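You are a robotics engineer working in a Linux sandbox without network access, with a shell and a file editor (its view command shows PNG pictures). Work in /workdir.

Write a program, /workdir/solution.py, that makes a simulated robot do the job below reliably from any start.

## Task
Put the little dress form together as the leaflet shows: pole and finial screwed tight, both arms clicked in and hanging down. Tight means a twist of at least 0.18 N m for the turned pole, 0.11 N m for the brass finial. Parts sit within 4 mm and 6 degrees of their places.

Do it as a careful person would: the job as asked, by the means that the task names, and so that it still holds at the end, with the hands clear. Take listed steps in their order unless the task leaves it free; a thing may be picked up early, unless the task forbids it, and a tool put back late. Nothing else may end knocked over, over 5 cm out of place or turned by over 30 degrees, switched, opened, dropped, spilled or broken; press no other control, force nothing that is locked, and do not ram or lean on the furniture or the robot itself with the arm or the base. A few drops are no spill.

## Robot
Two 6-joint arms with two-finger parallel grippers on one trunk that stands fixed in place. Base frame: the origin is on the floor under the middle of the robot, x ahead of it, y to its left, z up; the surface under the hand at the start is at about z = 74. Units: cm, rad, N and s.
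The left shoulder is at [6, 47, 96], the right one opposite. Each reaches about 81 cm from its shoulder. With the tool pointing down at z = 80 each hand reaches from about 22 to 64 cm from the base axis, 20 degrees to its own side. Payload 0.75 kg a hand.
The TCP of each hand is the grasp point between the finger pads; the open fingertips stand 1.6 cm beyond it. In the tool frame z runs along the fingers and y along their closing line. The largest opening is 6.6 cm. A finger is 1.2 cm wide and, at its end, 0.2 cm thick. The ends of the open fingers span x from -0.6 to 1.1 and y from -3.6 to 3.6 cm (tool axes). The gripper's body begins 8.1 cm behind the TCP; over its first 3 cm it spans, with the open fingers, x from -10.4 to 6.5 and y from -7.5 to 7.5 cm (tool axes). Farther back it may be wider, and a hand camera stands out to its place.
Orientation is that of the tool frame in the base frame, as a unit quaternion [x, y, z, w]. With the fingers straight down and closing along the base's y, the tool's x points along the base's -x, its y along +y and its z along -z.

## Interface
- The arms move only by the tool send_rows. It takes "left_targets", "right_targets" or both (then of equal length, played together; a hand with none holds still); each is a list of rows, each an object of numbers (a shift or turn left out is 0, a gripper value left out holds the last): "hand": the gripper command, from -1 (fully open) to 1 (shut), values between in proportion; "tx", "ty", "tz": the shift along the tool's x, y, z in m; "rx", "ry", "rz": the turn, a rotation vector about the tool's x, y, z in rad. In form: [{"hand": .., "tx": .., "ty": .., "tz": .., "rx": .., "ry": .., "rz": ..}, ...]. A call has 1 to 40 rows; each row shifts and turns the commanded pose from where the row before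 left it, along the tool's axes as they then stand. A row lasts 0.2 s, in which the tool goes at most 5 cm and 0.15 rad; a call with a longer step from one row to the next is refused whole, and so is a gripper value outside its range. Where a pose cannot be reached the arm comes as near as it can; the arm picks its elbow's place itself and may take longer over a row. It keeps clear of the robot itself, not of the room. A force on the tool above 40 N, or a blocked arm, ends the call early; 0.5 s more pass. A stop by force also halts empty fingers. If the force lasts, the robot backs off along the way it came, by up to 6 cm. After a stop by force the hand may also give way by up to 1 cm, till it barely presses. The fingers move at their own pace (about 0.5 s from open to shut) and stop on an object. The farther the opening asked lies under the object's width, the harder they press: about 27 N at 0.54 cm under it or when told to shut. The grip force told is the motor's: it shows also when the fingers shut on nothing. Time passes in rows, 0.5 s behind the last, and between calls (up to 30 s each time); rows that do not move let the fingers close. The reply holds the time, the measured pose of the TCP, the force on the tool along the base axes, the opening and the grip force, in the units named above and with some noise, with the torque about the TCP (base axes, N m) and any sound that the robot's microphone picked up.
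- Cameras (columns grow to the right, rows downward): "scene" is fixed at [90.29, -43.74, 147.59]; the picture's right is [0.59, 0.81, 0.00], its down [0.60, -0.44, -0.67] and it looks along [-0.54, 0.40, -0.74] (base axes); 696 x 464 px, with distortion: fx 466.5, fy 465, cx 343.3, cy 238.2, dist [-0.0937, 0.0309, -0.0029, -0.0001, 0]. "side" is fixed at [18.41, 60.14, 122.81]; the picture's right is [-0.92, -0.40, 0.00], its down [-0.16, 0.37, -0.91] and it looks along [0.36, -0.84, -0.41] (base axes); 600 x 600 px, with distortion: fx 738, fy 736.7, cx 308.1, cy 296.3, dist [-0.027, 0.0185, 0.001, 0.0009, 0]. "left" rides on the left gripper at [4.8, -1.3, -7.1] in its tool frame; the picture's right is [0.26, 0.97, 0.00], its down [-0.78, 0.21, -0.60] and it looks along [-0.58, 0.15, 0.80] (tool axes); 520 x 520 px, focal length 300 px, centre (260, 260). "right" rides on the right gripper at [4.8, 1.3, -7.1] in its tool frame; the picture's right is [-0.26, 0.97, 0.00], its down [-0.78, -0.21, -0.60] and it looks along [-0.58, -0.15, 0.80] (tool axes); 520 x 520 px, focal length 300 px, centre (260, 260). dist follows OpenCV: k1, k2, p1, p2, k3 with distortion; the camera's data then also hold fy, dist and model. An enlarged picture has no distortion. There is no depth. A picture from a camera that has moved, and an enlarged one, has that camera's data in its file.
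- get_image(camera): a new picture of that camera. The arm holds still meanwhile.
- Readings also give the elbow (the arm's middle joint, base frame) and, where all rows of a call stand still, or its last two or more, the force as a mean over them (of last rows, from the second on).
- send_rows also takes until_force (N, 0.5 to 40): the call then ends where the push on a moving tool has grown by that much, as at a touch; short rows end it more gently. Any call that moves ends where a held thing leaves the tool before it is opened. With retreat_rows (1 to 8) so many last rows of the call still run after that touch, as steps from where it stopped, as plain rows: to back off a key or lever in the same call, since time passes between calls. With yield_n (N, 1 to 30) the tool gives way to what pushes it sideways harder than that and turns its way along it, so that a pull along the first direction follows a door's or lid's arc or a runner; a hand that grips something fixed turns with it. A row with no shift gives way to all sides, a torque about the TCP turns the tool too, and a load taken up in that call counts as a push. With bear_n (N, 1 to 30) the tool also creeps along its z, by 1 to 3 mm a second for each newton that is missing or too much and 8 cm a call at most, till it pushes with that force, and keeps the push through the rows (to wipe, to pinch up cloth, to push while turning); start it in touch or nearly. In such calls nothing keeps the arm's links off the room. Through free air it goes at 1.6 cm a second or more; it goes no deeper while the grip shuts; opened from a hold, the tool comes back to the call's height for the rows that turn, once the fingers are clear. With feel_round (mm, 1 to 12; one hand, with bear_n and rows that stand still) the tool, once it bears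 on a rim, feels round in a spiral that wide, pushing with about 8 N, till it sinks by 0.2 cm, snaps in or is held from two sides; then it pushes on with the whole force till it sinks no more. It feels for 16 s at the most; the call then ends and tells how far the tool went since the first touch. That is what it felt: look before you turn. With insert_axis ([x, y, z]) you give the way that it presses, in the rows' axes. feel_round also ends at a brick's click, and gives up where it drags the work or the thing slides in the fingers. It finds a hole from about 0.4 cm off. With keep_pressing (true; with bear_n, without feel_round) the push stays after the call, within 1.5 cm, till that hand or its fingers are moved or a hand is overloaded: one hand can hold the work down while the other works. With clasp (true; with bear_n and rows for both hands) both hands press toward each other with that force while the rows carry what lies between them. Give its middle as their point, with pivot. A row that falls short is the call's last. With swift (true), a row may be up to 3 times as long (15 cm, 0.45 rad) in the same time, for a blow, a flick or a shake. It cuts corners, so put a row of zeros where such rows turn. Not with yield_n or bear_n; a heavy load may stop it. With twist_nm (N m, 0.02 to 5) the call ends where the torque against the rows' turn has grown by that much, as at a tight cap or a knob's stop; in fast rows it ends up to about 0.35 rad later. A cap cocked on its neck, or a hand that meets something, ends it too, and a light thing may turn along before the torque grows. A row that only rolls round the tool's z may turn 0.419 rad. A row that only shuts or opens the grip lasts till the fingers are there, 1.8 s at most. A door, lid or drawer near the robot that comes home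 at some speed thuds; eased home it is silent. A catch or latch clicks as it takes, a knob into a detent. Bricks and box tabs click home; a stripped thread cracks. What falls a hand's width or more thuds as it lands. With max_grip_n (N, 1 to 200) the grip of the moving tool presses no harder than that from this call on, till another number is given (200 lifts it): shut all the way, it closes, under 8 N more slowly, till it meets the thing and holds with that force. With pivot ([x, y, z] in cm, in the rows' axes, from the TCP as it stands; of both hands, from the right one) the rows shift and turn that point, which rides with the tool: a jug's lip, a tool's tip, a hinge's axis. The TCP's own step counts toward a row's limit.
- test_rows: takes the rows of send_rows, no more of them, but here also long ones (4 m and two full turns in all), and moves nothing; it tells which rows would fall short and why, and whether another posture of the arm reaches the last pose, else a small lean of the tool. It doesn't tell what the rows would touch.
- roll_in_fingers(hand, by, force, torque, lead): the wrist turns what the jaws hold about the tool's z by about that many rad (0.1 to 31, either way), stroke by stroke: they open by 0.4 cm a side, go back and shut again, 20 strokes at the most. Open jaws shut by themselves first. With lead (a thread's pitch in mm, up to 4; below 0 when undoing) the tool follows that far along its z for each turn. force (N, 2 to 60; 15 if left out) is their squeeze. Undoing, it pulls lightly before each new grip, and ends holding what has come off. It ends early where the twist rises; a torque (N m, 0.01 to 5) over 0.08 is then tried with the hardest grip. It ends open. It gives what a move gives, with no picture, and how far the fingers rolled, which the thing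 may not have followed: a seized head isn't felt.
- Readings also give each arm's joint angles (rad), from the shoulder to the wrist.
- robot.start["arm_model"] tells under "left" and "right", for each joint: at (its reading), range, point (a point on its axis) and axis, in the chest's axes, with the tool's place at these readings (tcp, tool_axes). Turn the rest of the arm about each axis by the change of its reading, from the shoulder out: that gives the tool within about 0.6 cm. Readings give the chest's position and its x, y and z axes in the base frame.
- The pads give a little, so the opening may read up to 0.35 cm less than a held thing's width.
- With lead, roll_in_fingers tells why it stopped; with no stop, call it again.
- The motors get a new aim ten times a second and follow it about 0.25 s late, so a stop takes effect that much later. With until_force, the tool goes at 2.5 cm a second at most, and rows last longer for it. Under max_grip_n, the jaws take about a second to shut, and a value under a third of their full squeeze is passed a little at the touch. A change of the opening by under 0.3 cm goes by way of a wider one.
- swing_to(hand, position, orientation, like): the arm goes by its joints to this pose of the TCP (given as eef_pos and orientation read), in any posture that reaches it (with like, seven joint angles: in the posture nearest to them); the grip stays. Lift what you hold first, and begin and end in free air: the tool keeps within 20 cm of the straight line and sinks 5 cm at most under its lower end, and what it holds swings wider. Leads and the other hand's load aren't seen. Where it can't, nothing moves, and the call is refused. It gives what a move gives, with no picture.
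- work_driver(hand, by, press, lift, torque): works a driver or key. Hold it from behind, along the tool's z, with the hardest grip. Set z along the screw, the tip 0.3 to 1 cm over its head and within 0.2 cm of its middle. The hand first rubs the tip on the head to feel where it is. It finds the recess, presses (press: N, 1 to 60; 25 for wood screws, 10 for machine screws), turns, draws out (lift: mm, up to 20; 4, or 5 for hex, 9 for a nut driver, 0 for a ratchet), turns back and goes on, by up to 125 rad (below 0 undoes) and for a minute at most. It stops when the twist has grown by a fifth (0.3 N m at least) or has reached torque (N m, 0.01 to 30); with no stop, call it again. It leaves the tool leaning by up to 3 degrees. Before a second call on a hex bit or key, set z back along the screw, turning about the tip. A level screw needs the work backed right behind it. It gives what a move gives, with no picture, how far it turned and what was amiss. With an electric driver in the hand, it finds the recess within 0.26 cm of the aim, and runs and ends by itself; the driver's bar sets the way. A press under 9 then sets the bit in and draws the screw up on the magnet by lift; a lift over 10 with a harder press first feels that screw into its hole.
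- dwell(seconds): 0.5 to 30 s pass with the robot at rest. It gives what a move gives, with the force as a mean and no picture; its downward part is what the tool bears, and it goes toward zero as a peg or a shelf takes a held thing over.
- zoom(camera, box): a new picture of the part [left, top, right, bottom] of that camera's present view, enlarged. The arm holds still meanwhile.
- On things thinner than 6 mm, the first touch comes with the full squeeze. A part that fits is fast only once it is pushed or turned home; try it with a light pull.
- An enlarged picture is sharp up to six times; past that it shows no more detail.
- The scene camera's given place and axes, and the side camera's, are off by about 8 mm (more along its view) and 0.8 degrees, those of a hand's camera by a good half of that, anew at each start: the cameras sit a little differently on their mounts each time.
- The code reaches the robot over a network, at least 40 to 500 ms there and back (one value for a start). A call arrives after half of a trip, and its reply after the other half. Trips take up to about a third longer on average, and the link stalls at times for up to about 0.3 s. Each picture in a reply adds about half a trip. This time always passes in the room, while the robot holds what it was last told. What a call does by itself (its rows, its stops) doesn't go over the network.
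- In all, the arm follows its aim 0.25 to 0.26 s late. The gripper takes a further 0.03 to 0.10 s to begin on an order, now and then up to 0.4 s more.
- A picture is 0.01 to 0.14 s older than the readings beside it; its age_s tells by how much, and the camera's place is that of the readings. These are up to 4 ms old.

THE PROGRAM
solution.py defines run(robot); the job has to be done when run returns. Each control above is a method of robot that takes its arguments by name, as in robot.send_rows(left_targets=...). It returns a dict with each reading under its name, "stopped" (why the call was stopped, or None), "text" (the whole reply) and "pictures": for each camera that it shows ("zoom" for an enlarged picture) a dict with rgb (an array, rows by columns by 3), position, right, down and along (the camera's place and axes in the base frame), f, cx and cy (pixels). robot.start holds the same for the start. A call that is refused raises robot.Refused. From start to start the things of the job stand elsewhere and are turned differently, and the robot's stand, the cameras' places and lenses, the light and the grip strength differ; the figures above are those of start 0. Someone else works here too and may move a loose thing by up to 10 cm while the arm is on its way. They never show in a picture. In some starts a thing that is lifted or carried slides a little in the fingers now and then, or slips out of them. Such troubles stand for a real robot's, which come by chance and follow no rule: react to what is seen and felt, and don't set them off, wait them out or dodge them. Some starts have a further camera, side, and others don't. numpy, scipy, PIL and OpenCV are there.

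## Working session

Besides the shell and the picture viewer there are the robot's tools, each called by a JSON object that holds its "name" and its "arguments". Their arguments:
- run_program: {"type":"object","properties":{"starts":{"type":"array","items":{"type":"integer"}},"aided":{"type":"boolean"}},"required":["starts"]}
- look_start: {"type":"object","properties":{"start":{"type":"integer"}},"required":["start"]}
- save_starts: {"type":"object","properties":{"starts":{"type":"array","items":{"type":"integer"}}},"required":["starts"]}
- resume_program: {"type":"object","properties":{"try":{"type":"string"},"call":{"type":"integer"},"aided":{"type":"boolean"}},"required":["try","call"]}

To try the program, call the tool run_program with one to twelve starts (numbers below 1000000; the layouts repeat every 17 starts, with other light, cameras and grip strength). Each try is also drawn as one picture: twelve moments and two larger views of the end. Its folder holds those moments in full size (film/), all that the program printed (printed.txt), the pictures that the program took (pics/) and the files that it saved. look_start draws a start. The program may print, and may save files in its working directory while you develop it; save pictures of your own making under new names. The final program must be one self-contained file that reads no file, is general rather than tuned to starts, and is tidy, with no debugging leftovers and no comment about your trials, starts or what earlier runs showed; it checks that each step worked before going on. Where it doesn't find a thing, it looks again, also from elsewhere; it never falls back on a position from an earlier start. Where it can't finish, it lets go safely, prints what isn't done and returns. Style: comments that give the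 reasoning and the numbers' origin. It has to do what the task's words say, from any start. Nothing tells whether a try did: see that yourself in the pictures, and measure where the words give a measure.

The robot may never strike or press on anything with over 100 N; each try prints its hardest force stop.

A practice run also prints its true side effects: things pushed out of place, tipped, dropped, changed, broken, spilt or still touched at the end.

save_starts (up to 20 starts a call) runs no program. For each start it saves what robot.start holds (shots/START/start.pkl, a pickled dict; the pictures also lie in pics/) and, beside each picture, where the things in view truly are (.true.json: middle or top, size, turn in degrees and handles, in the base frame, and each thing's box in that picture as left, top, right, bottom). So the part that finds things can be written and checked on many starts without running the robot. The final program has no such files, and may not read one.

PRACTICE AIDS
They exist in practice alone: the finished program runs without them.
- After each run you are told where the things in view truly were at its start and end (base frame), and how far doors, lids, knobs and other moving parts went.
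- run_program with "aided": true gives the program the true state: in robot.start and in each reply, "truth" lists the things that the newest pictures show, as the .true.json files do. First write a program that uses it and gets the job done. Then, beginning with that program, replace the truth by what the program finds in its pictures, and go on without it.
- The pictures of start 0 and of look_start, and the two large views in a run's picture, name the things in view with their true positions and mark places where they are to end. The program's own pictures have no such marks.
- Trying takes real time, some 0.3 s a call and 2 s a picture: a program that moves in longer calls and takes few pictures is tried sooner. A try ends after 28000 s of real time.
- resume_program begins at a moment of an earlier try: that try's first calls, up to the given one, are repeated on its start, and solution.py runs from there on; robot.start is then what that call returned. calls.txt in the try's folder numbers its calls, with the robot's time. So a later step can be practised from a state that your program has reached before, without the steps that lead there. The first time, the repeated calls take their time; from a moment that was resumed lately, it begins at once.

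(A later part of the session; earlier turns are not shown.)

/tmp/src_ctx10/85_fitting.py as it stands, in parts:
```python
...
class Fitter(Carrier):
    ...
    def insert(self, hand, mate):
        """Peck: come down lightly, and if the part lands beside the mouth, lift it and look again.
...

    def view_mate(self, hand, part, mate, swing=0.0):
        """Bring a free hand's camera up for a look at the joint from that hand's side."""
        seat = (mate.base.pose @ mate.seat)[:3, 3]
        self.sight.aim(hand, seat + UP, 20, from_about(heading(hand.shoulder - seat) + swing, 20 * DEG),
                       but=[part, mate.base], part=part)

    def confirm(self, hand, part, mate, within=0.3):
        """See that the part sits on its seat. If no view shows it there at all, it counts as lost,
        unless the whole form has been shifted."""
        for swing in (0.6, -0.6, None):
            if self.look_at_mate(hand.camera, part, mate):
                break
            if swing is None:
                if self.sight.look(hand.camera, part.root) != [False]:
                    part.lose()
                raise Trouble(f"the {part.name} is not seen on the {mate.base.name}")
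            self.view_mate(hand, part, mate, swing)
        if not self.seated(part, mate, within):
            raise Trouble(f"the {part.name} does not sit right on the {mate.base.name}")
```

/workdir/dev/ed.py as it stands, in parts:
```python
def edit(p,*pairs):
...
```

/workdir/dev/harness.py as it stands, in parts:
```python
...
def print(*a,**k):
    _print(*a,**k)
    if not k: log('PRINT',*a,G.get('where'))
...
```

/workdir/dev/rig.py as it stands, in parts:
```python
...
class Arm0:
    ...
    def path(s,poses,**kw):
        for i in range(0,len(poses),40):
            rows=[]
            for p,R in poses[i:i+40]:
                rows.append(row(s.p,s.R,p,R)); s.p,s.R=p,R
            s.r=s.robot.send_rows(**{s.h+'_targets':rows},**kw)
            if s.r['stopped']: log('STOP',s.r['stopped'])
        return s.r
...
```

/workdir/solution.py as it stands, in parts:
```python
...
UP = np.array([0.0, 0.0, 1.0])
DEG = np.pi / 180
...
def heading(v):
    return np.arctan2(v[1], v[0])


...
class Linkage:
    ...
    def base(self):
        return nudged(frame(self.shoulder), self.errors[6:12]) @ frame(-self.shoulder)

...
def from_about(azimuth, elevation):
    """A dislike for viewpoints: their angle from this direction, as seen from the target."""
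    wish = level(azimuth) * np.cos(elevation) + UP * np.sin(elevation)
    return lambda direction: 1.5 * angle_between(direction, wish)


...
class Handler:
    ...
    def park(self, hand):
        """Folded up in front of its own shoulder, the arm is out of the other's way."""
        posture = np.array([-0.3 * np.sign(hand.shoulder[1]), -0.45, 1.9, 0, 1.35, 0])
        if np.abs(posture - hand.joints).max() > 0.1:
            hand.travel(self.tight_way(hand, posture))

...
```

```bash
cd /workdir; cat dev/harness.py; cat dev/off.py; sed -n 205,360p src/80_skills.py
```

```text
import os,pickle,base64,zlib,time,traceback,sys
np.set_printoptions(precision=3,suppress=True,linewidth=200)
cv2.setNumThreads(1)
LOG=open('log.txt','w')
def log(*a):
    print(G['calls'],*a,file=LOG); LOG.flush()
G=dict(calls=0,t=0,truth={},reply=None,n=0,pics=True)
class Spy:
    def __init__(s,robot): s._r=robot; s.start=robot.start; s.Refused=robot.Refused
    def __getattr__(s,name):
        if name.startswith('_'): raise AttributeError(name)
        f=getattr(s._r,name)
        def call(**k):
            if time.time()-T0>G.get('cap',7000): raise SystemExit
            r=f(**k); G['calls']+=1; G['t']=r.get('t',G['t']); G['reply']=r
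            if r.get('pictures') and r.get('truth'): G['truth']=r['truth']
            odd=[l for l in r['text'].split('\n') if l.strip() and not l.startswith(('left_','right_','chest','truth','t:','left joints allow','right joints allow','stops so far'))]
            odd=[l for l in odd if not (name in('zoom','get_image','swing_to','dwell') and not r.get('stopped') and G.get('quiet',1))]
            if odd: log('TEXT',name,' | '.join(odd)[:400],[(k,r[k]) for k in r if not k.startswith(('left','right','chest','truth','text','pictures')) and k not in('t','stopped')])
            return r
        return call
    def __getstate__(s): return {}
def overlay(view,room,name,note=''):
    im=view.rgb.copy();view.pose=view.camera.pose
    for p in room.parts:
        if p.known and (p.centre-view.eye)@view.pose[:3,2]>2:
            e=Edges(view,p.solids,p.pose,room.screens(view.camera,[p]))
            if len(e.points):
                u=np.round(e.pixels(view,p.pose)[0]).astype(int); im[u[:,1],u[:,0]]=(0,255,0)
    cv2.putText(im,name+' '+note,(4,14),0,0.45,(255,255,0),1)
    cv2.imwrite(name+'.jpg',im[:,:,::-1],[1,92])
_fit,_all=Sight.fit,Sight.measure_all
def fit(s,view,part):
    f=_fit(s,view,part)
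    if f.count>=20: view.notes=getattr(view,'notes',[])+['%s %.2f/%.0f/%.1f'%(part.name.split()[-1],f.support,f.surprise,f.share)+(' d'+str(f.twist[:3].round(2)) if np.abs(f.twist[:3]).max()>.08 else '')]
    return f
_bs=Sight.best_spin
def bs(s,view,part):
    a=_bs(s,view,part)
    if a: view.notes=getattr(view,'notes',[])+['SPIN %.1f'%a]
    return a
Sight.best_spin=bs
def measure_all(s,view,first=()):
    view.notes=[]
    if 'job' in G and not os.path.exists('st/%d.pkl'%G['calls']):
        os.makedirs('st',exist_ok=True);pickle.dump(snapshot(G['job'])|dict(camera=view.camera.name,first=[s.room.parts.index(p) for p in first]),open('st/%d.pkl'%G['calls'],'wb'))
    r=_all(s,view,first);G['n']+=1;name='v%03d_%s'%(G['calls'],view.camera.name)
    log(name,'f%.0f'%view.focal,', '.join(getattr(view,'notes',[])))
    if G['pics']: overlay(view,s.room,name)
    return r
Sight.fit,Sight.measure_all=fit,measure_all
_feed=Hand.feed
def feed(s,*a,**k):
    r=_feed(s,*a,**k)
    if sys._getframe(1).f_code.co_name=='close_on': log('     left',r.round(2))
    return r
Hand.feed=feed
_send=Hand.send
def send(s,rows,**k):
    r=_send(s,rows,**k)
    n=sys._getframe(1).f_code.co_name
    if n=='dropping': n=sys._getframe(2).f_code.co_name
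    if G.get('verbose',1): log(' '+s.side[0],n+('' if n=='feed' else str(len(rows))),'%.2f %.2f %.2f'%tuple(s.pose[:3,3]),'F %.0f %.0f %.1f'%tuple(s.force),*(['Mz',s.moment[2]] if n=='roll' else []),*(['gap',s.gap,s.grip_force] if n=='grip' else []),*(['q',s.joints.round(2)] if len(rows)>9 else []))
    return r
Hand.send=send
def true_of(part):
    c=[t for t in G['truth'] if t['name']==part.name]
    return min(c,key=lambda t:np.linalg.norm(part.centre-t['centre'])) if c else None
def compare(job,*parts):
    for p in parts or job.parts:
        t=true_of(p)
        if t and p.known: log('  ',p.name,'est',p.centre.round(2),'est-true',(p.centre-t['centre']).round(2),'tilt est %.1f true'%(angle_between(p.pose[:3,2],UP)/DEG),t['tilt'],'yaw',t['yaw'])
def snapshot(job):
    ix=lambda x,l:None if x is None else l.index(x)
    return dict(cov=job.belief.covariance,hands=[{k:getattr(h,k) for k in('mount','command','way','shut','way_out','strength','holding_gap')}|dict(gap=h.gap,err=h.linkage.errors,joints=h.joints,held=ix(h.held,job.parts)) for h in job.hands],
      nodes=[(n.local,ix(n.parent,job.belief.nodes),getattr(n,'known',None)) if isinstance(n,Body) else None for n in job.belief.nodes],
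      lens={c.name:(c.lens.focal,c.lens.centre,c.lens.size) for c in job.belief.nodes if isinstance(c,Camera)},calls=G['calls'],step=G.get('step',0),
      room={k:getattr(job.room,k) for k in('clutter','bare','reaches')},worker=ix(getattr(job,'worker',None),job.hands),place=getattr(job,'place',None))
def checkpoint(job,name):
    job.robot.dwell(seconds=0.5)
    pickle.dump(snapshot(job),open('ck_%s.pkl'%name,'wb'));log('CHECKPOINT',name,G['calls'],'t',G['t'])
def restore(cls,robot,d):
    pics={}
    for n,(f,c,size) in d['lens'].items():
        pics[n]=dict(rgb=np.zeros((size[1],size[0],3),np.uint8),position=[0,0,0],right=[1,0,0],down=[0,1,0],along=[0,0,1],f=f,cx=c[0]+.5,cy=c[1]+.5)
    robot.start=dict(robot.start if 'left_eef_pos' in robot.start else robot.dwell(seconds=0.5),pictures=pics)
    job=cls(robot)
    for n,x in zip(job.belief.nodes,d['nodes']):
        if x: n.local=x[0];n.parent=None if x[1] is None else job.belief.nodes[x[1]];n.known=x[2];n.upset=isinstance(n,Part) and (not n.known or abs(n.local[2,2])<.7 and n.solids is not ARM)
    for h,x in zip(job.hands,d['hands']):
        for k in('mount','command','way','shut','way_out','strength','holding_gap'): setattr(h,k,x.get(k,1.))
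        h.linkage.errors=x['err'];h.held=None if x['held'] is None else job.parts[x['held']]
    job.belief.covariance=d['cov'];vars(job.room).update(d['room']);G['calls']=d['calls']
    if d['worker'] is not None: job.worker,job.helper,job.place=job.hands[d['worker']],job.hands[1-d['worker']],d['place']
    return job
def mv(m): return 'None' if m is None else '%s cost %.1f pitch %.0f -> %s'%(m.hand.side,m.cost,angle_between(-m.grasp.local[:3,2],UP)/DEG if m.grasp else 0,m.goal[:3,3].round(0))
def loud(cls,name,fmt=None,cmp=False):
    f=getattr(cls,name)
    def g(s,*a,**k):
        nm=[x.name if isinstance(x,Part) else x.side if isinstance(x,Hand) else mv(x) if isinstance(x,Move) else '' for x in a];t=time.process_time();held=[x.held for x in a if isinstance(x,Hand) and x.held]
        if not fmt: log('>>',name,*nm)
        r=f(s,*a,**k)
        if fmt: log('>>',name,*nm,fmt(s,r),'cpu %.1f'%(time.process_time()-t))
        if cmp: compare(s,*[x for x in a if isinstance(x,Part)] or held)
        return r
    setattr(cls,name,g)
loud(Carrier,'plan_work',lambda s,r:(s.worker.side,s.place,[p.name for p in r]))
loud(Carrier,'arrange',lambda s,r:mv(r))
loud(Sight,'aim',lambda s,r:r)
loud(Sight,'find',lambda s,r:r)
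loud(Fitter,'standing_out',lambda s,r:'%.2f aside %.2f'%r)
for n in 'take put_down let_go insert confirm straddle steady present plug press recover free_hand look_round regrip turn_over'.split(): loud(Job,n,cmp=n in('put_down','confirm'))
_T=Trouble.__init__
def _ti(s,*a): _T(s,*a);G['where']=[f.name for f in traceback.extract_stack()[-9:-1] if f.name not in('g','<lambda>')]
Trouble.__init__=_ti
_print=print
def print(*a,**k):
    _print(*a,**k)
    if not k: log('PRINT',*a,G.get('where'))
def main(robot):
    job=restore(Job,robot,CK) if 'CK' in globals() else Job(robot);first=CK['step'] if 'CK' in globals() else 0
    G['job']=job
    def wrap(i,name,step):
        def f():
            if G.get('step')!=i:
                G['step']=i
                if i>first: checkpoint(job,i)
            if i>=G.get('stop',99): raise SystemExit
            log('== STEP',i,name,'t',G['t'],'real %.0f cpu %.0f'%(time.time()-T0,time.process_time()));step()
            if i==0: compare(job);cv2.imwrite('map.png',(job.room.bare*120+job.room.covered(job.parts)*100).astype(np.uint8)[::-1,::-1]);log(job.room.reaches.T)
        return name,f
    steps=[wrap(i,*s) for i,s in enumerate(job.steps())][first:];job.steps=lambda:steps
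    try: finish(job)
    except SystemExit: pass
    log('END t',G['t'],'real %.0f cpu %.0f'%(time.time()-T0,time.process_time()))
T0=time.time()
def seed_from_truth(job,truth,sd=0.5):
    for t in truth:
        c=np.array(t['centre']);cand=[p for p in job.parts if p.name==t['name']]
        if not cand or any(p.known and np.linalg.norm(p.centre-c)<4 for p in cand): continue
        p=[p for p in cand if not p.known]
        if not p: continue
        p=p[0];yaw=t['yaw']*DEG
        if p.name=='padded arm':
            x=level(yaw+np.pi/2);z=level(yaw)*np.sign(np.cos(yaw))+UP*.022;R=np.c_[x,np.cross(z,x),z]
            o=c-R@p.middle;o[2]=74.99;p.put(None,frame(o,R),[sd,sd,.03,.015,.01,.05])
        else: p.put(None,frame([c[0],c[1],74],about(2,yaw)),[sd,sd,.01,.001,.001,.05*(p is job.torso)])
        p.known=True
def run(robot):
    global T0;T0=time.time()
    robot=Spy(robot)
    try: main(robot)
    except Exception: log(traceback.format_exc())
exec(open('/workdir/dev/lib.py').read())
import os
os.makedirs('/tmp/off',exist_ok=True);os.chdir('/tmp/off')
exec(open('/workdir/dev/harness.py').read())
def log(*a): _print(*a)
print=_print
class Fake:
    Refused=KeyError
def offline(path,cls=None):
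    d=pickle.load(open('/workdir/'+path,'rb'));r=Fake();r.start=pickle.load(open('/workdir/shots/0/start.pkl','rb'))
    job=restore(cls or Job,r,d)
    for h,x in zip(job.hands,d['hands']): h.linkage.joints=x['joints']
    return job
def picture_of(run,call):
    d='/workdir/runs/'+run;calls=sorted(int(os.path.basename(f)[1:].split('_')[0]) for f in glob.glob(d+'/v[0-9]*.jpg'))
    f=sorted((f for f in glob.glob(d+'/pics/*.png') if not os.path.basename(f).startswith('000')),key=lambda f:int(os.path.basename(f).split('_')[0]))[calls.index(call)]
    p=json.load(open(f[:-4]+'.json'));p['rgb']=cv2.imread(f)[:,:,::-1].copy();return p
def show_to(job,p):
    job.robot.robot.get_image=lambda camera:dict(pictures={camera:p},text='',stopped=None);job.robot.robot.zoom=lambda camera,box:dict(pictures={'zoom':p},text='',stopped=None)
def replay(run,call):
    """the job as it was before this picture was measured"""
    job=offline('runs/%s/st/%d.pkl'%(run,call));d=pickle.load(open('/workdir/runs/%s/st/%d.pkl'%(run,call),'rb'))
    for h,x in zip(job.hands,d['hands']): h.gap=x['gap']
    show_to(job,picture_of(run,call));cam=[c for c in job.belief.nodes if isinstance(c,Camera) and c.name==d['camera']][0]
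    return job,cam,[job.parts[i] for i in d['first']]
                exact[leave_key] = self.rate_arrival(hand, part, grasp.local, grasp.gap, goal, approach, fine, but)
            if exact[take_key] and exact[leave_key]:
                (taking_cost, taking), (leaving_cost, leaving) = exact[take_key], exact[leave_key]
                cost += grasp.cost + taking_cost + leaving_cost
                if (best is None or cost < best.cost) and not part.tipped_between(hand, taking[1], leaving[-1]):
                    best = Move(cost, hand, grasp, goal, taking, leaving)
        return best

    def park(self, hand):
        """Folded up in front of its own shoulder, the arm is out of the other's way."""
        posture = np.array([-0.3 * np.sign(hand.shoulder[1]), -0.45, 1.9, 0, 1.35, 0])
        if np.abs(posture - hand.joints).max() > 0.1:
            hand.travel(self.tight_way(hand, posture))

    def go(self, hand, postures, gap=None):
        """Go to the last of the postures. The other arm gives way if it is near any of them."""
        other = self.room.other(hand)
        with_other, without = (self.room.clearance(hand, postures, OPEN, [], [*self.parts, *but], 0).min()
                               for but in ([], [other]))
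        if not other.shut and with_other < min(without, 4):
            self.park(other)
        try:
            way = self.room.plan(hand, postures[-1], gap)
        except NoWay:
            if not other.shut:
                self.park(other)
            way = self.tight_way(hand, postures[-1], gap)
        hand.travel(way, gap)

    def tight_way(self, hand, posture, gap=None):
        """A way with the usual margin, or else with half of it."""
        try:
            return self.room.plan(hand, posture, gap)
        except NoWay:
            return self.room.plan(hand, posture, gap, 1.2)

    def close_on(self, hand, part, grasp, postures):
        """Approach, look again, and close the fingers."""
        self.go(hand, postures, OPEN)
        if part.parent is None:
            part.loosen_spin(0.04 if part in self.arms else 0.2)
        for back in (1.8, 0):
            loose = back and part.parent is None
            seen = self.sight.look_closely(hand.camera, part) if loose else self.sight.look(hand.camera, part)[0]
            if back and not seen:
                if loose and seen is False:
                    part.lose()
                raise Trouble(f"the {part.name} is not where it was")
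            tool = part.pose @ grasp.local
            if np.linalg.norm(twist_between(tool, hand.linkage.tool(postures[0]))[3:]) > 15 * DEG:
                raise Trouble(f"the {part.name} has turned")
            if back:
                hand.settle(tool @ frame((0, 0, -self.stand_off(part.pose, part, tool))), 0.3, 1)
                hand.grip(grasp.gap)
                hand.glide(tool @ frame((0, 0, -back)))
        for back in (1.2, 0.6, 0.25, 0, 0, 0):
            left = hand.feed(tool @ frame((0, 0, -back)), gain=0.7)
            if not back and np.linalg.norm(left) < 0.15:
                break
        hand.grip(0)
        if not -0.5 < hand.gap - grasp.width < 0.3:
            raise Trouble(f"the fingers closed to {hand.gap:.1f} cm on the {part.name}")

    def take(self, part, move):
        """Pick the part up. It then rides on the hand."""
        hand, grasp = move.hand, move.grasp
        self.close_on(hand, part, grasp, move.taking)
        hand.taken_from = part.pose
        self.attach(hand, part, grasp)
        start, end = hand.linkage.tool(np.array(move.taking[:2]))[:, :3, 3]
        lifted = shifted(hand.pose, end - start)
        if np.linalg.norm(end[:2] - start[:2]) > 1:
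            hand.glide(shifted(lifted, -UP * 2.2), 0.5)
        hand.glide(lifted)
        hand.settle(lifted, 0.6, 2)
        if hand.pose[2, 3] < lifted[2, 3] - 1.5:
            hand.strength = min(hand.strength, strain(hand.joints)) - 0.5
            raise Trouble(f"the {hand.side} arm does not get the {part.name} up")
        # The pads are 1.3 cm wide at their ends; what has slid by half of that may soon fall.
        held_at = carry(grasp.local, (0, 0, 1))
        before = carry(part.local, held_at)
        self.sight.look(hand.camera, part)
        if np.linalg.norm(carry(part.local, held_at) - before) > 0.6:
            self.stand(hand, frame(np.r_[part.pose[:2, 3], hand.taken_from[2, 3]], hand.taken_from[:3, :3]))
            raise Trouble(f"the {part.name} has slid in the fingers")

    def attach(self, hand, part, grasp):
        """The jaws centre the part between them and set it parallel to their faces."""
        doubt = self.sight.doubt(part, hand.linkage)
        in_tool = inverse(hand.pose) @ part.pose
        axis = (in_tool @ part.solids[0].pose)[:3, 2]
        in_tool[:3, :3] = turn_between(axis, unit(axis * [1, 0, 1])) @ in_tool[:3, :3]
        in_tool[1, 3] -= carry(in_tool, grasp.local[:3, 3] + grasp.local[:3, 2])[1]
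        part.put(hand.linkage, hand.pose @ in_tool, [doubt + 0.08, 0.08, doubt + 0.08, 0.02, 0.03, 0.02])
        part.lay_against(hand.pose[:3, 1])
        part.loosen_spin(0.08 if part in self.arms else 0.25)  # closing fingers can roll it
        hand.held, hand.holding_gap = part, hand.gap

    def tool_for(self, hand, pose):
        """Where the tool has to be for the part that it holds to be at pose."""
        return pose @ inverse(hand.held.local)

    def let_go(self, hand, parent, pose, sd, opening=1.2):
        """Open the fingers a little and back off along them."""
        part = hand.held
        hand.grip(hand.gap + opening)
        part.put(parent, pose, sd)
        hand.held = hand.way_out = hand.taken_from = None
        self.back_off(hand, part)

    def release(self, hand, part):
        hand.grip(hand.gap + 1.6)
        self.back_off(hand, part)

    def back_off(self, hand, part):
        back = self.stand_off(part.pose, part, hand.pose)
        for share in (1, 0.7, 0.4):
            try:
                path = hand.line(hand.pose @ frame((0, 0, -back * share)), 1.5)
            except Trouble:
                continue
            return hand.follow(path)

    def put_down(self, hand, places):
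        """Set the held part down on the best of the places, (cost, pose) pairs."""
        part = hand.held
        if part in self.arms:
            # Let go a little before its side lies flat, it does not come down on the lower finger.
            lean = np.arctan(part.local[2, 0] / part.local[2, 1])
            places = [(cost + 5 * (0.42 - most), part.spun(pose, lean - np.clip(lean, -most, most)))
                      for cost, pose in places for most in (0.42, ARM_LEAN)]
        move = self.bring(hand, self.deliveries(hand, places, OFF_TABLE))
        self.sight.look(hand.camera, part)
        for height in (2, 1.4, 0.9):
            hand.feed(self.tool_for(hand, shifted(move.goal, UP * height)), gain=0.7)
        self.stand(hand, move.goal)

    def stand(self, hand, pose):
        """Lower the held part till the table takes it, and let go."""
        part = hand.held
        hand.push(self.tool_for(hand, shifted(pose, UP * -2)), 8 if part is self.foot else 3.5)
        standing = frame(np.r_[part.pose[:2, 3], pose[2, 3]], pose[:3, :3])
        hand.relax()
        rolls = part in self.arms
        self.let_go(hand, None, standing, [0.3 + 0.3 * rolls] * 2 + [0.01, 0.001, 0.001, 0.06], 1.1 if rolls else 2.2)
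        part.upset |= rolls
        part.lay_against(UP)
        part.loosen_spin(0.5 if rolls else 0.15)
        self.sight.look(hand.camera, part)
        part.lay_against(UP)
```

```bash
cd /workdir; grep -n "def aim" src/70_sight.py; sed -n '/def aim/,$p' src/70_sight.py; python3 - <<'EOF'
import json,glob
for n in (298,304,235,230):
    f=glob.glob('/workdir/runs/047_start130/pics/%d_*.json'%n)[0];d=json.load(open(f));print(n,{k:d[k] for k in d if k in('position','along','f','camera','of')})
EOF
sed -n 243,275p runs/047_start130/calls.txt | tr '\n' ';'
```

```text
266:    def aim(self, hand, points, distance, dislike, rolls=(0,), but=(), part=None):
    def aim(self, hand, points, distance, dislike, rolls=(0,), but=(), part=None):
        """Move to the least disliked viewpoint that shows most of the points. It is disliked the
        more, the less it shows of the edges of `part`."""
        points = np.atleast_2d(points)
        viewpoints = self.viewpoints(hand, points.mean(0), distance * np.array([1, 1.3, 1.7]), rolls)
        queue = sorted((dislike(direction) + 0.8 * np.log(far / distance) + 0.06 * np.abs(q - hand.joints).sum()
                        + 0.15 * abs(q[3]) + 0.3 * (q[4] < 0), False, tuple(q)) for q, direction, far in viewpoints)
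        screens, ways_tried = self.room.screens(hand.camera, [hand, *but]), 0
        while queue and ways_tried < 4:
            cost, checked, q = heapq.heappop(queue)
            if checked:
                try:
                    way = self.room.plan(hand, np.array(q), OPEN)
                except NoWay:
                    ways_tried += 1
                    continue
                hand.travel(way, OPEN)
                return True
            view = hand.camera.preview(hand.linkage.tool(np.array(q)) @ hand.camera.local)
            if view.shows(points, screens).mean() >= 0.7 and \
                    self.room.clearance(hand, q, OPEN, floor=self.room.floor - 0.5, enough=3.5)[0] >= 3:
                if part is not None:
                    hiding = self.room.screens(hand.camera, [hand, part])
                    cost += 6 * max(0.5 - Edges(view, part.solids, part.pose, hiding, 2).share, 0)
                heapq.heappush(queue, (cost, True, q))
        return False


def from_about(azimuth, elevation):
    """A dislike for viewpoints: their angle from this direction, as seen from the target."""
    wish = level(azimuth) * np.cos(elevation) + UP * np.sin(elevation)
    return lambda direction: 1.5 * angle_between(direction, wish)
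298 {'position': [26.35, -39.55, 115.24], 'along': [0.8214, 0.1039, -0.5608], 'f': 1793.5}
304 {'position': [26.35, -39.55, 115.24], 'along': [0.8214, 0.104, -0.5608], 'f': 1793.5}
235 {'position': [38.53, -8.05, 102.92], 'along': [-0.2433, 0.7847, -0.5701], 'f': 1091.2}
230 {'position': [38.53, -8.06, 102.93], 'along': [-0.2433, 0.7846, -0.5703], 'f': 1054.3}
243 489.0 s send_rows;244 490.0 s send_rows;245 491.0 s send_rows;246 493.8 s send_rows;247 494.8 s send_rows;248 495.6 s send_rows;249 496.5 s send_rows;250 497.3 s send_rows;251 498.1 s send_rows;252 499.0 s send_rows;253 499.8 s send_rows;254 500.6 s send_rows;255 501.5 s send_rows;256 502.3 s send_rows;257 503.2 s send_rows;258 504.0 s send_rows;259 504.9 s send_rows;260 505.9 s send_rows;261 508.9 s send_rows;262 509.4 s zoom;263 509.6 s zoom;264 510.3 s zoom;265 510.6 s zoom;266 511.2 s zoom;267 511.4 s zoom;268 511.7 s zoom;269 513.0 s dwell;270 513.8 s send_rows;271 515.0 s send_rows;272 516.1 s dwell;273 516.9 s send_rows;274 517.8 s send_rows;275 523.2 s send_rows;
```

```bash
cd /workdir; cat src/89_hanging.py; sed -n '/def viewpoints/,/def aim/p' src/70_sight.py
```

```text
# ---------------------------------------------------------------------------------------------
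# Hanging the padded arms: one hand pushes the peg, the other backs the form at its finial
# ---------------------------------------------------------------------------------------------
class Hanger(Screwer):
    def __init__(self, robot):
        super().__init__(robot)
        self.hung_by = {}

    def present(self, holder, mate, goal):
        """Turn the torso on its rod, by the tight finial, till the seat is turned like goal.
        The holder keeps its grip, with its camera where it sees that shoulder from above."""
        low, high = self.sweep(holder)
        for _ in range(5):
            turning = -turn_of(goal[:3, :3] @ (self.torso.pose @ mate.seat)[:3, :3].T)[2]
            facing = turn_of(turn_between(holder.pose[:3, 0] * [1, 1, 0], -goal[:3, 0]))[2]
            aside = -1 if holder is self.left else 1
            views = holder.joints[5] - facing + aside * np.pi / 3 + np.array([-2, 0, 2]) * np.pi
            view = min(views, key=lambda roll: abs(roll - np.clip(roll, low, high)))
            view = np.clip(view, low, high)
            start = np.clip(view - turning, low, high)
            if abs(turning) < 4 * DEG and abs(holder.joints[5] - view) < 0.3 and holder.grip_force > 5:
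                return
            self.regrip(holder, self.finial, start, 18)
            turned = np.clip(start + turning, low, high) - holder.joints[5]
            holder.roll(turned)
            self.torso.local = self.torso.local @ frame(R=about(2, -turned))
            self.belief.loosen(self.torso.slot, [0, 0, 0, 0, 0, 0.04])
            self.sight.look(holder.camera, self.torso)
        raise Trouble("the torso does not turn on its rod")

    def look_at_peg(self, holder, hand, mate):
        """From above and from behind; True if the arm shows in both views."""
        arm = hand.held
        points = carry(self.torso.pose, mate.mouth) + 4.5 * np.vstack([np.eye(3), -np.eye(3)])
        for sd in ([0.15, 0.03, 0.15, 0.04, 0.04, 0.02], [0.6, 0.05, 0.6, 0.15, 0.15, 0.1]):
            self.belief.loosen(arm.slot, sd)
            seen = [self.sight.look(h.camera, arm, self.torso, points=points) for h in (holder, hand)]
            if any(pair[0] for pair in seen) and any(pair[1] for pair in seen) and \
                    not any(pair[0] is False for pair in seen):
                return True
        return False

    def press(self, holder, hand, mate):
        """Lean on the peg, harder step by step till it snaps, and let off again. The holder leans
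        against it with 0.77 of that: the ratio of the two heights above the foot."""
        axis, mouth = -self.torso.pose[:3, :3] @ mate.out, carry(self.torso.pose, mate.mouth)
        bases = {h: h.command for h in (holder, hand)}

        def lean(*forces):
            targets = {}
            for h, share, point in ((hand, 1, mouth), (holder, -0.77, holder.pose[:3, 3])):
                commands = [bases[h] + h.lean(share * force * axis, point) for force in forces]
                targets[h.side + "_targets"], h.command = h.rows(commands) + [{}], commands[-1]
            reply = self.robot.send_rows(**targets)
            for h in bases:
                h.read(reply)
                if reply["stopped"]:
                    h.command, h.way = h.joints, np.zeros(6)
            return not reply["stopped"]

        force = 0
        while force < 8 and not self.clicked():  # it takes about 3 N
            force += 1
            if not lean(force):
                return
        if force:
            lean(*range(force - 1, -1, -1))

    def clicked(self):
        return self.robot.sounds[-1:] in (["snap"], ["click"])

    def plug(self, holder, hand, mate):
        """Feed the peg in. A miss is hardly felt, since the form gives way, but it is seen."""
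        arm = hand.held
        for _ in range(6):
            hand.glide(self.offer(hand, mate, PEG + 1.5))
            hand.way_out = hand.pose
            for outs in ((1.9,), (1.7, 1.5, 1.3)):
                for out in outs:
                    hand.feed(self.offer(hand, mate, out))
                if not self.look_at_peg(holder, hand, mate):
                    raise Trouble("the padded arm is not seen at the shoulder")
            axis = -self.torso.pose[:3, :3] @ mate.out
            for out in (1.15, 0.95, 0.75, 0.5):
                hand.feed(self.offer(hand, mate, out), axis, 0.3)
            self.belief.loosen(self.torso.slot, [0.1, 0.1, 0.02, 0.005, 0.005, 0.03])
            if self.look_at_peg(holder, hand, mate) and self.standing_out(arm, mate)[0] < PEG - 0.25:
                for out in (0.25, 0):
                    hand.feed(self.offer(hand, mate, out), axis, 0.3)
                self.press(holder, hand, mate)
                if self.clicked():
                    return
        raise Trouble("the padded arm does not click in")

    def hang(self, arm, mate):
        """Plug a padded arm in. One that hangs askew or stands out is gripped and pressed anew."""
        holder, hand, lying = self.worker, self.helper, arm.parent is None
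        if lying:
            self.hung_by[arm] = self.arrange(arm, lambda: self.fetch_arm(arm))
        move = self.hung_by[arm]
        self.straddle(holder, self.finial)
        self.present(holder, mate, move.goal)
        if lying:
            self.take(arm, move)
            # As the arm now lies in the fingers, the torso may have to turn once more.
            move.grasp.local = inverse(arm.local)
            goals = [(0.6 * (angle_between(seat[:3, 0], move.goal[:3, 0]) > 5 * DEG), seat)
                     for seat in self.shoulders()]
            onward = self.deliveries(hand, goals, OFF_SHOULDER, True, self.stack())[0]
            self.hung_by[arm] = onward._replace(grasp=move.grasp)
            self.present(holder, mate, onward.goal)
            self.go(hand, onward.leaving)
        else:
            self.close_on(hand, arm, move.grasp, move.leaving[:2])
            self.attach(hand, arm, move.grasp)
        self.belief.loosen(self.torso.slot, [0.1, 0.1, 0.05, 0.007, 0.007, 0.02])
        self.belief.loosen(arm.slot, [0.2, 0.04, 0.2, 0.07, 0.06, 0.02])
        if not self.look_at_peg(holder, hand, mate):
            raise Trouble("the padded arm is not seen at the shoulder")
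        self.robot.sounds.clear()
        if lying:
            self.plug(holder, hand, mate)
        else:
            hand.glide(self.offer(hand, mate, 0))
            self.press(holder, hand, mate)
        self.let_go(hand, self.torso, self.torso.pose @ mate.seat, [0.15, 0.03, 0.03, 0.05, 0.01, 0.01], 1.4)
        self.confirm(hand, arm, mate)
        self.release(holder, self.finial)
    def viewpoints(self, hand, target, distances, rolls=(0,)):
        """(posture, direction from target to camera, distance) that put target a little above
        the picture's middle, where the fingers are not."""
        mount = hand.camera.local
        ray = mount[:3, :3] @ unit([0, -0.22, 1])
        across = unit(np.array([0, 1, 0]) - ray * ray[1])
        in_tool = np.c_[np.cross(across, ray), across, ray]
        outward = heading(target - hand.shoulder)
        for azimuth, elevation, distance, roll in itertools.product(
                outward + np.arange(-120, 121, 20) * DEG, np.arange(12, 90, 12) * DEG, distances, rolls):
            axes = tool_axes(azimuth, np.pi / 2 - elevation, roll)
            R = axes @ in_tool.T
            for q in hand.postures(frame(target - distance * axes[:, 2] - R @ mount[:3, 3], R)):
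                yield q, -axes[:, 2], distance

    def aim(self, hand, points, distance, dislike, rolls=(0,), but=(), part=None):
```

```bash
cd /workdir; python3 - <<'EOF'
import sys; sys.path.insert(0,'/workdir/dev')
from ed import edit
edit('src/85_fitting.py',
 (('    def view_mate(','    def confirm('),
  '''    def view_mate(self, hand, part, mate, swing=0.0):
        """Bring a free hand's camera up for a look at the joint from that hand's side.
        If there is no such view, the other arm gives way unless it holds something."""
        seat, other = (mate.base.pose @ mate.seat)[:3, 3], self.room.other(hand)
        dislike = from_about(heading(hand.shoulder - seat) + swing, 20 * DEG)
        aim = functools.partial(self.sight.aim, hand, seat + UP, 20, dislike, but=[part, mate.base], part=part)
        if not aim() and not other.shut:
            self.park(other)
            aim()

'''))
EOF
grep -n "self.shut" src/*.py; python3 dev/build.py dev/harness.py; python3 -m py_compile solution.py
```

```text
src/50_hand.py:94:        self.shut, self.held, self.way_out = False, None, None
src/50_hand.py:150:            rows[0]["hand"], self.shut = 1 - 2 * gap / OPEN, False
src/50_hand.py:303:        self.shut = gap == 0
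```

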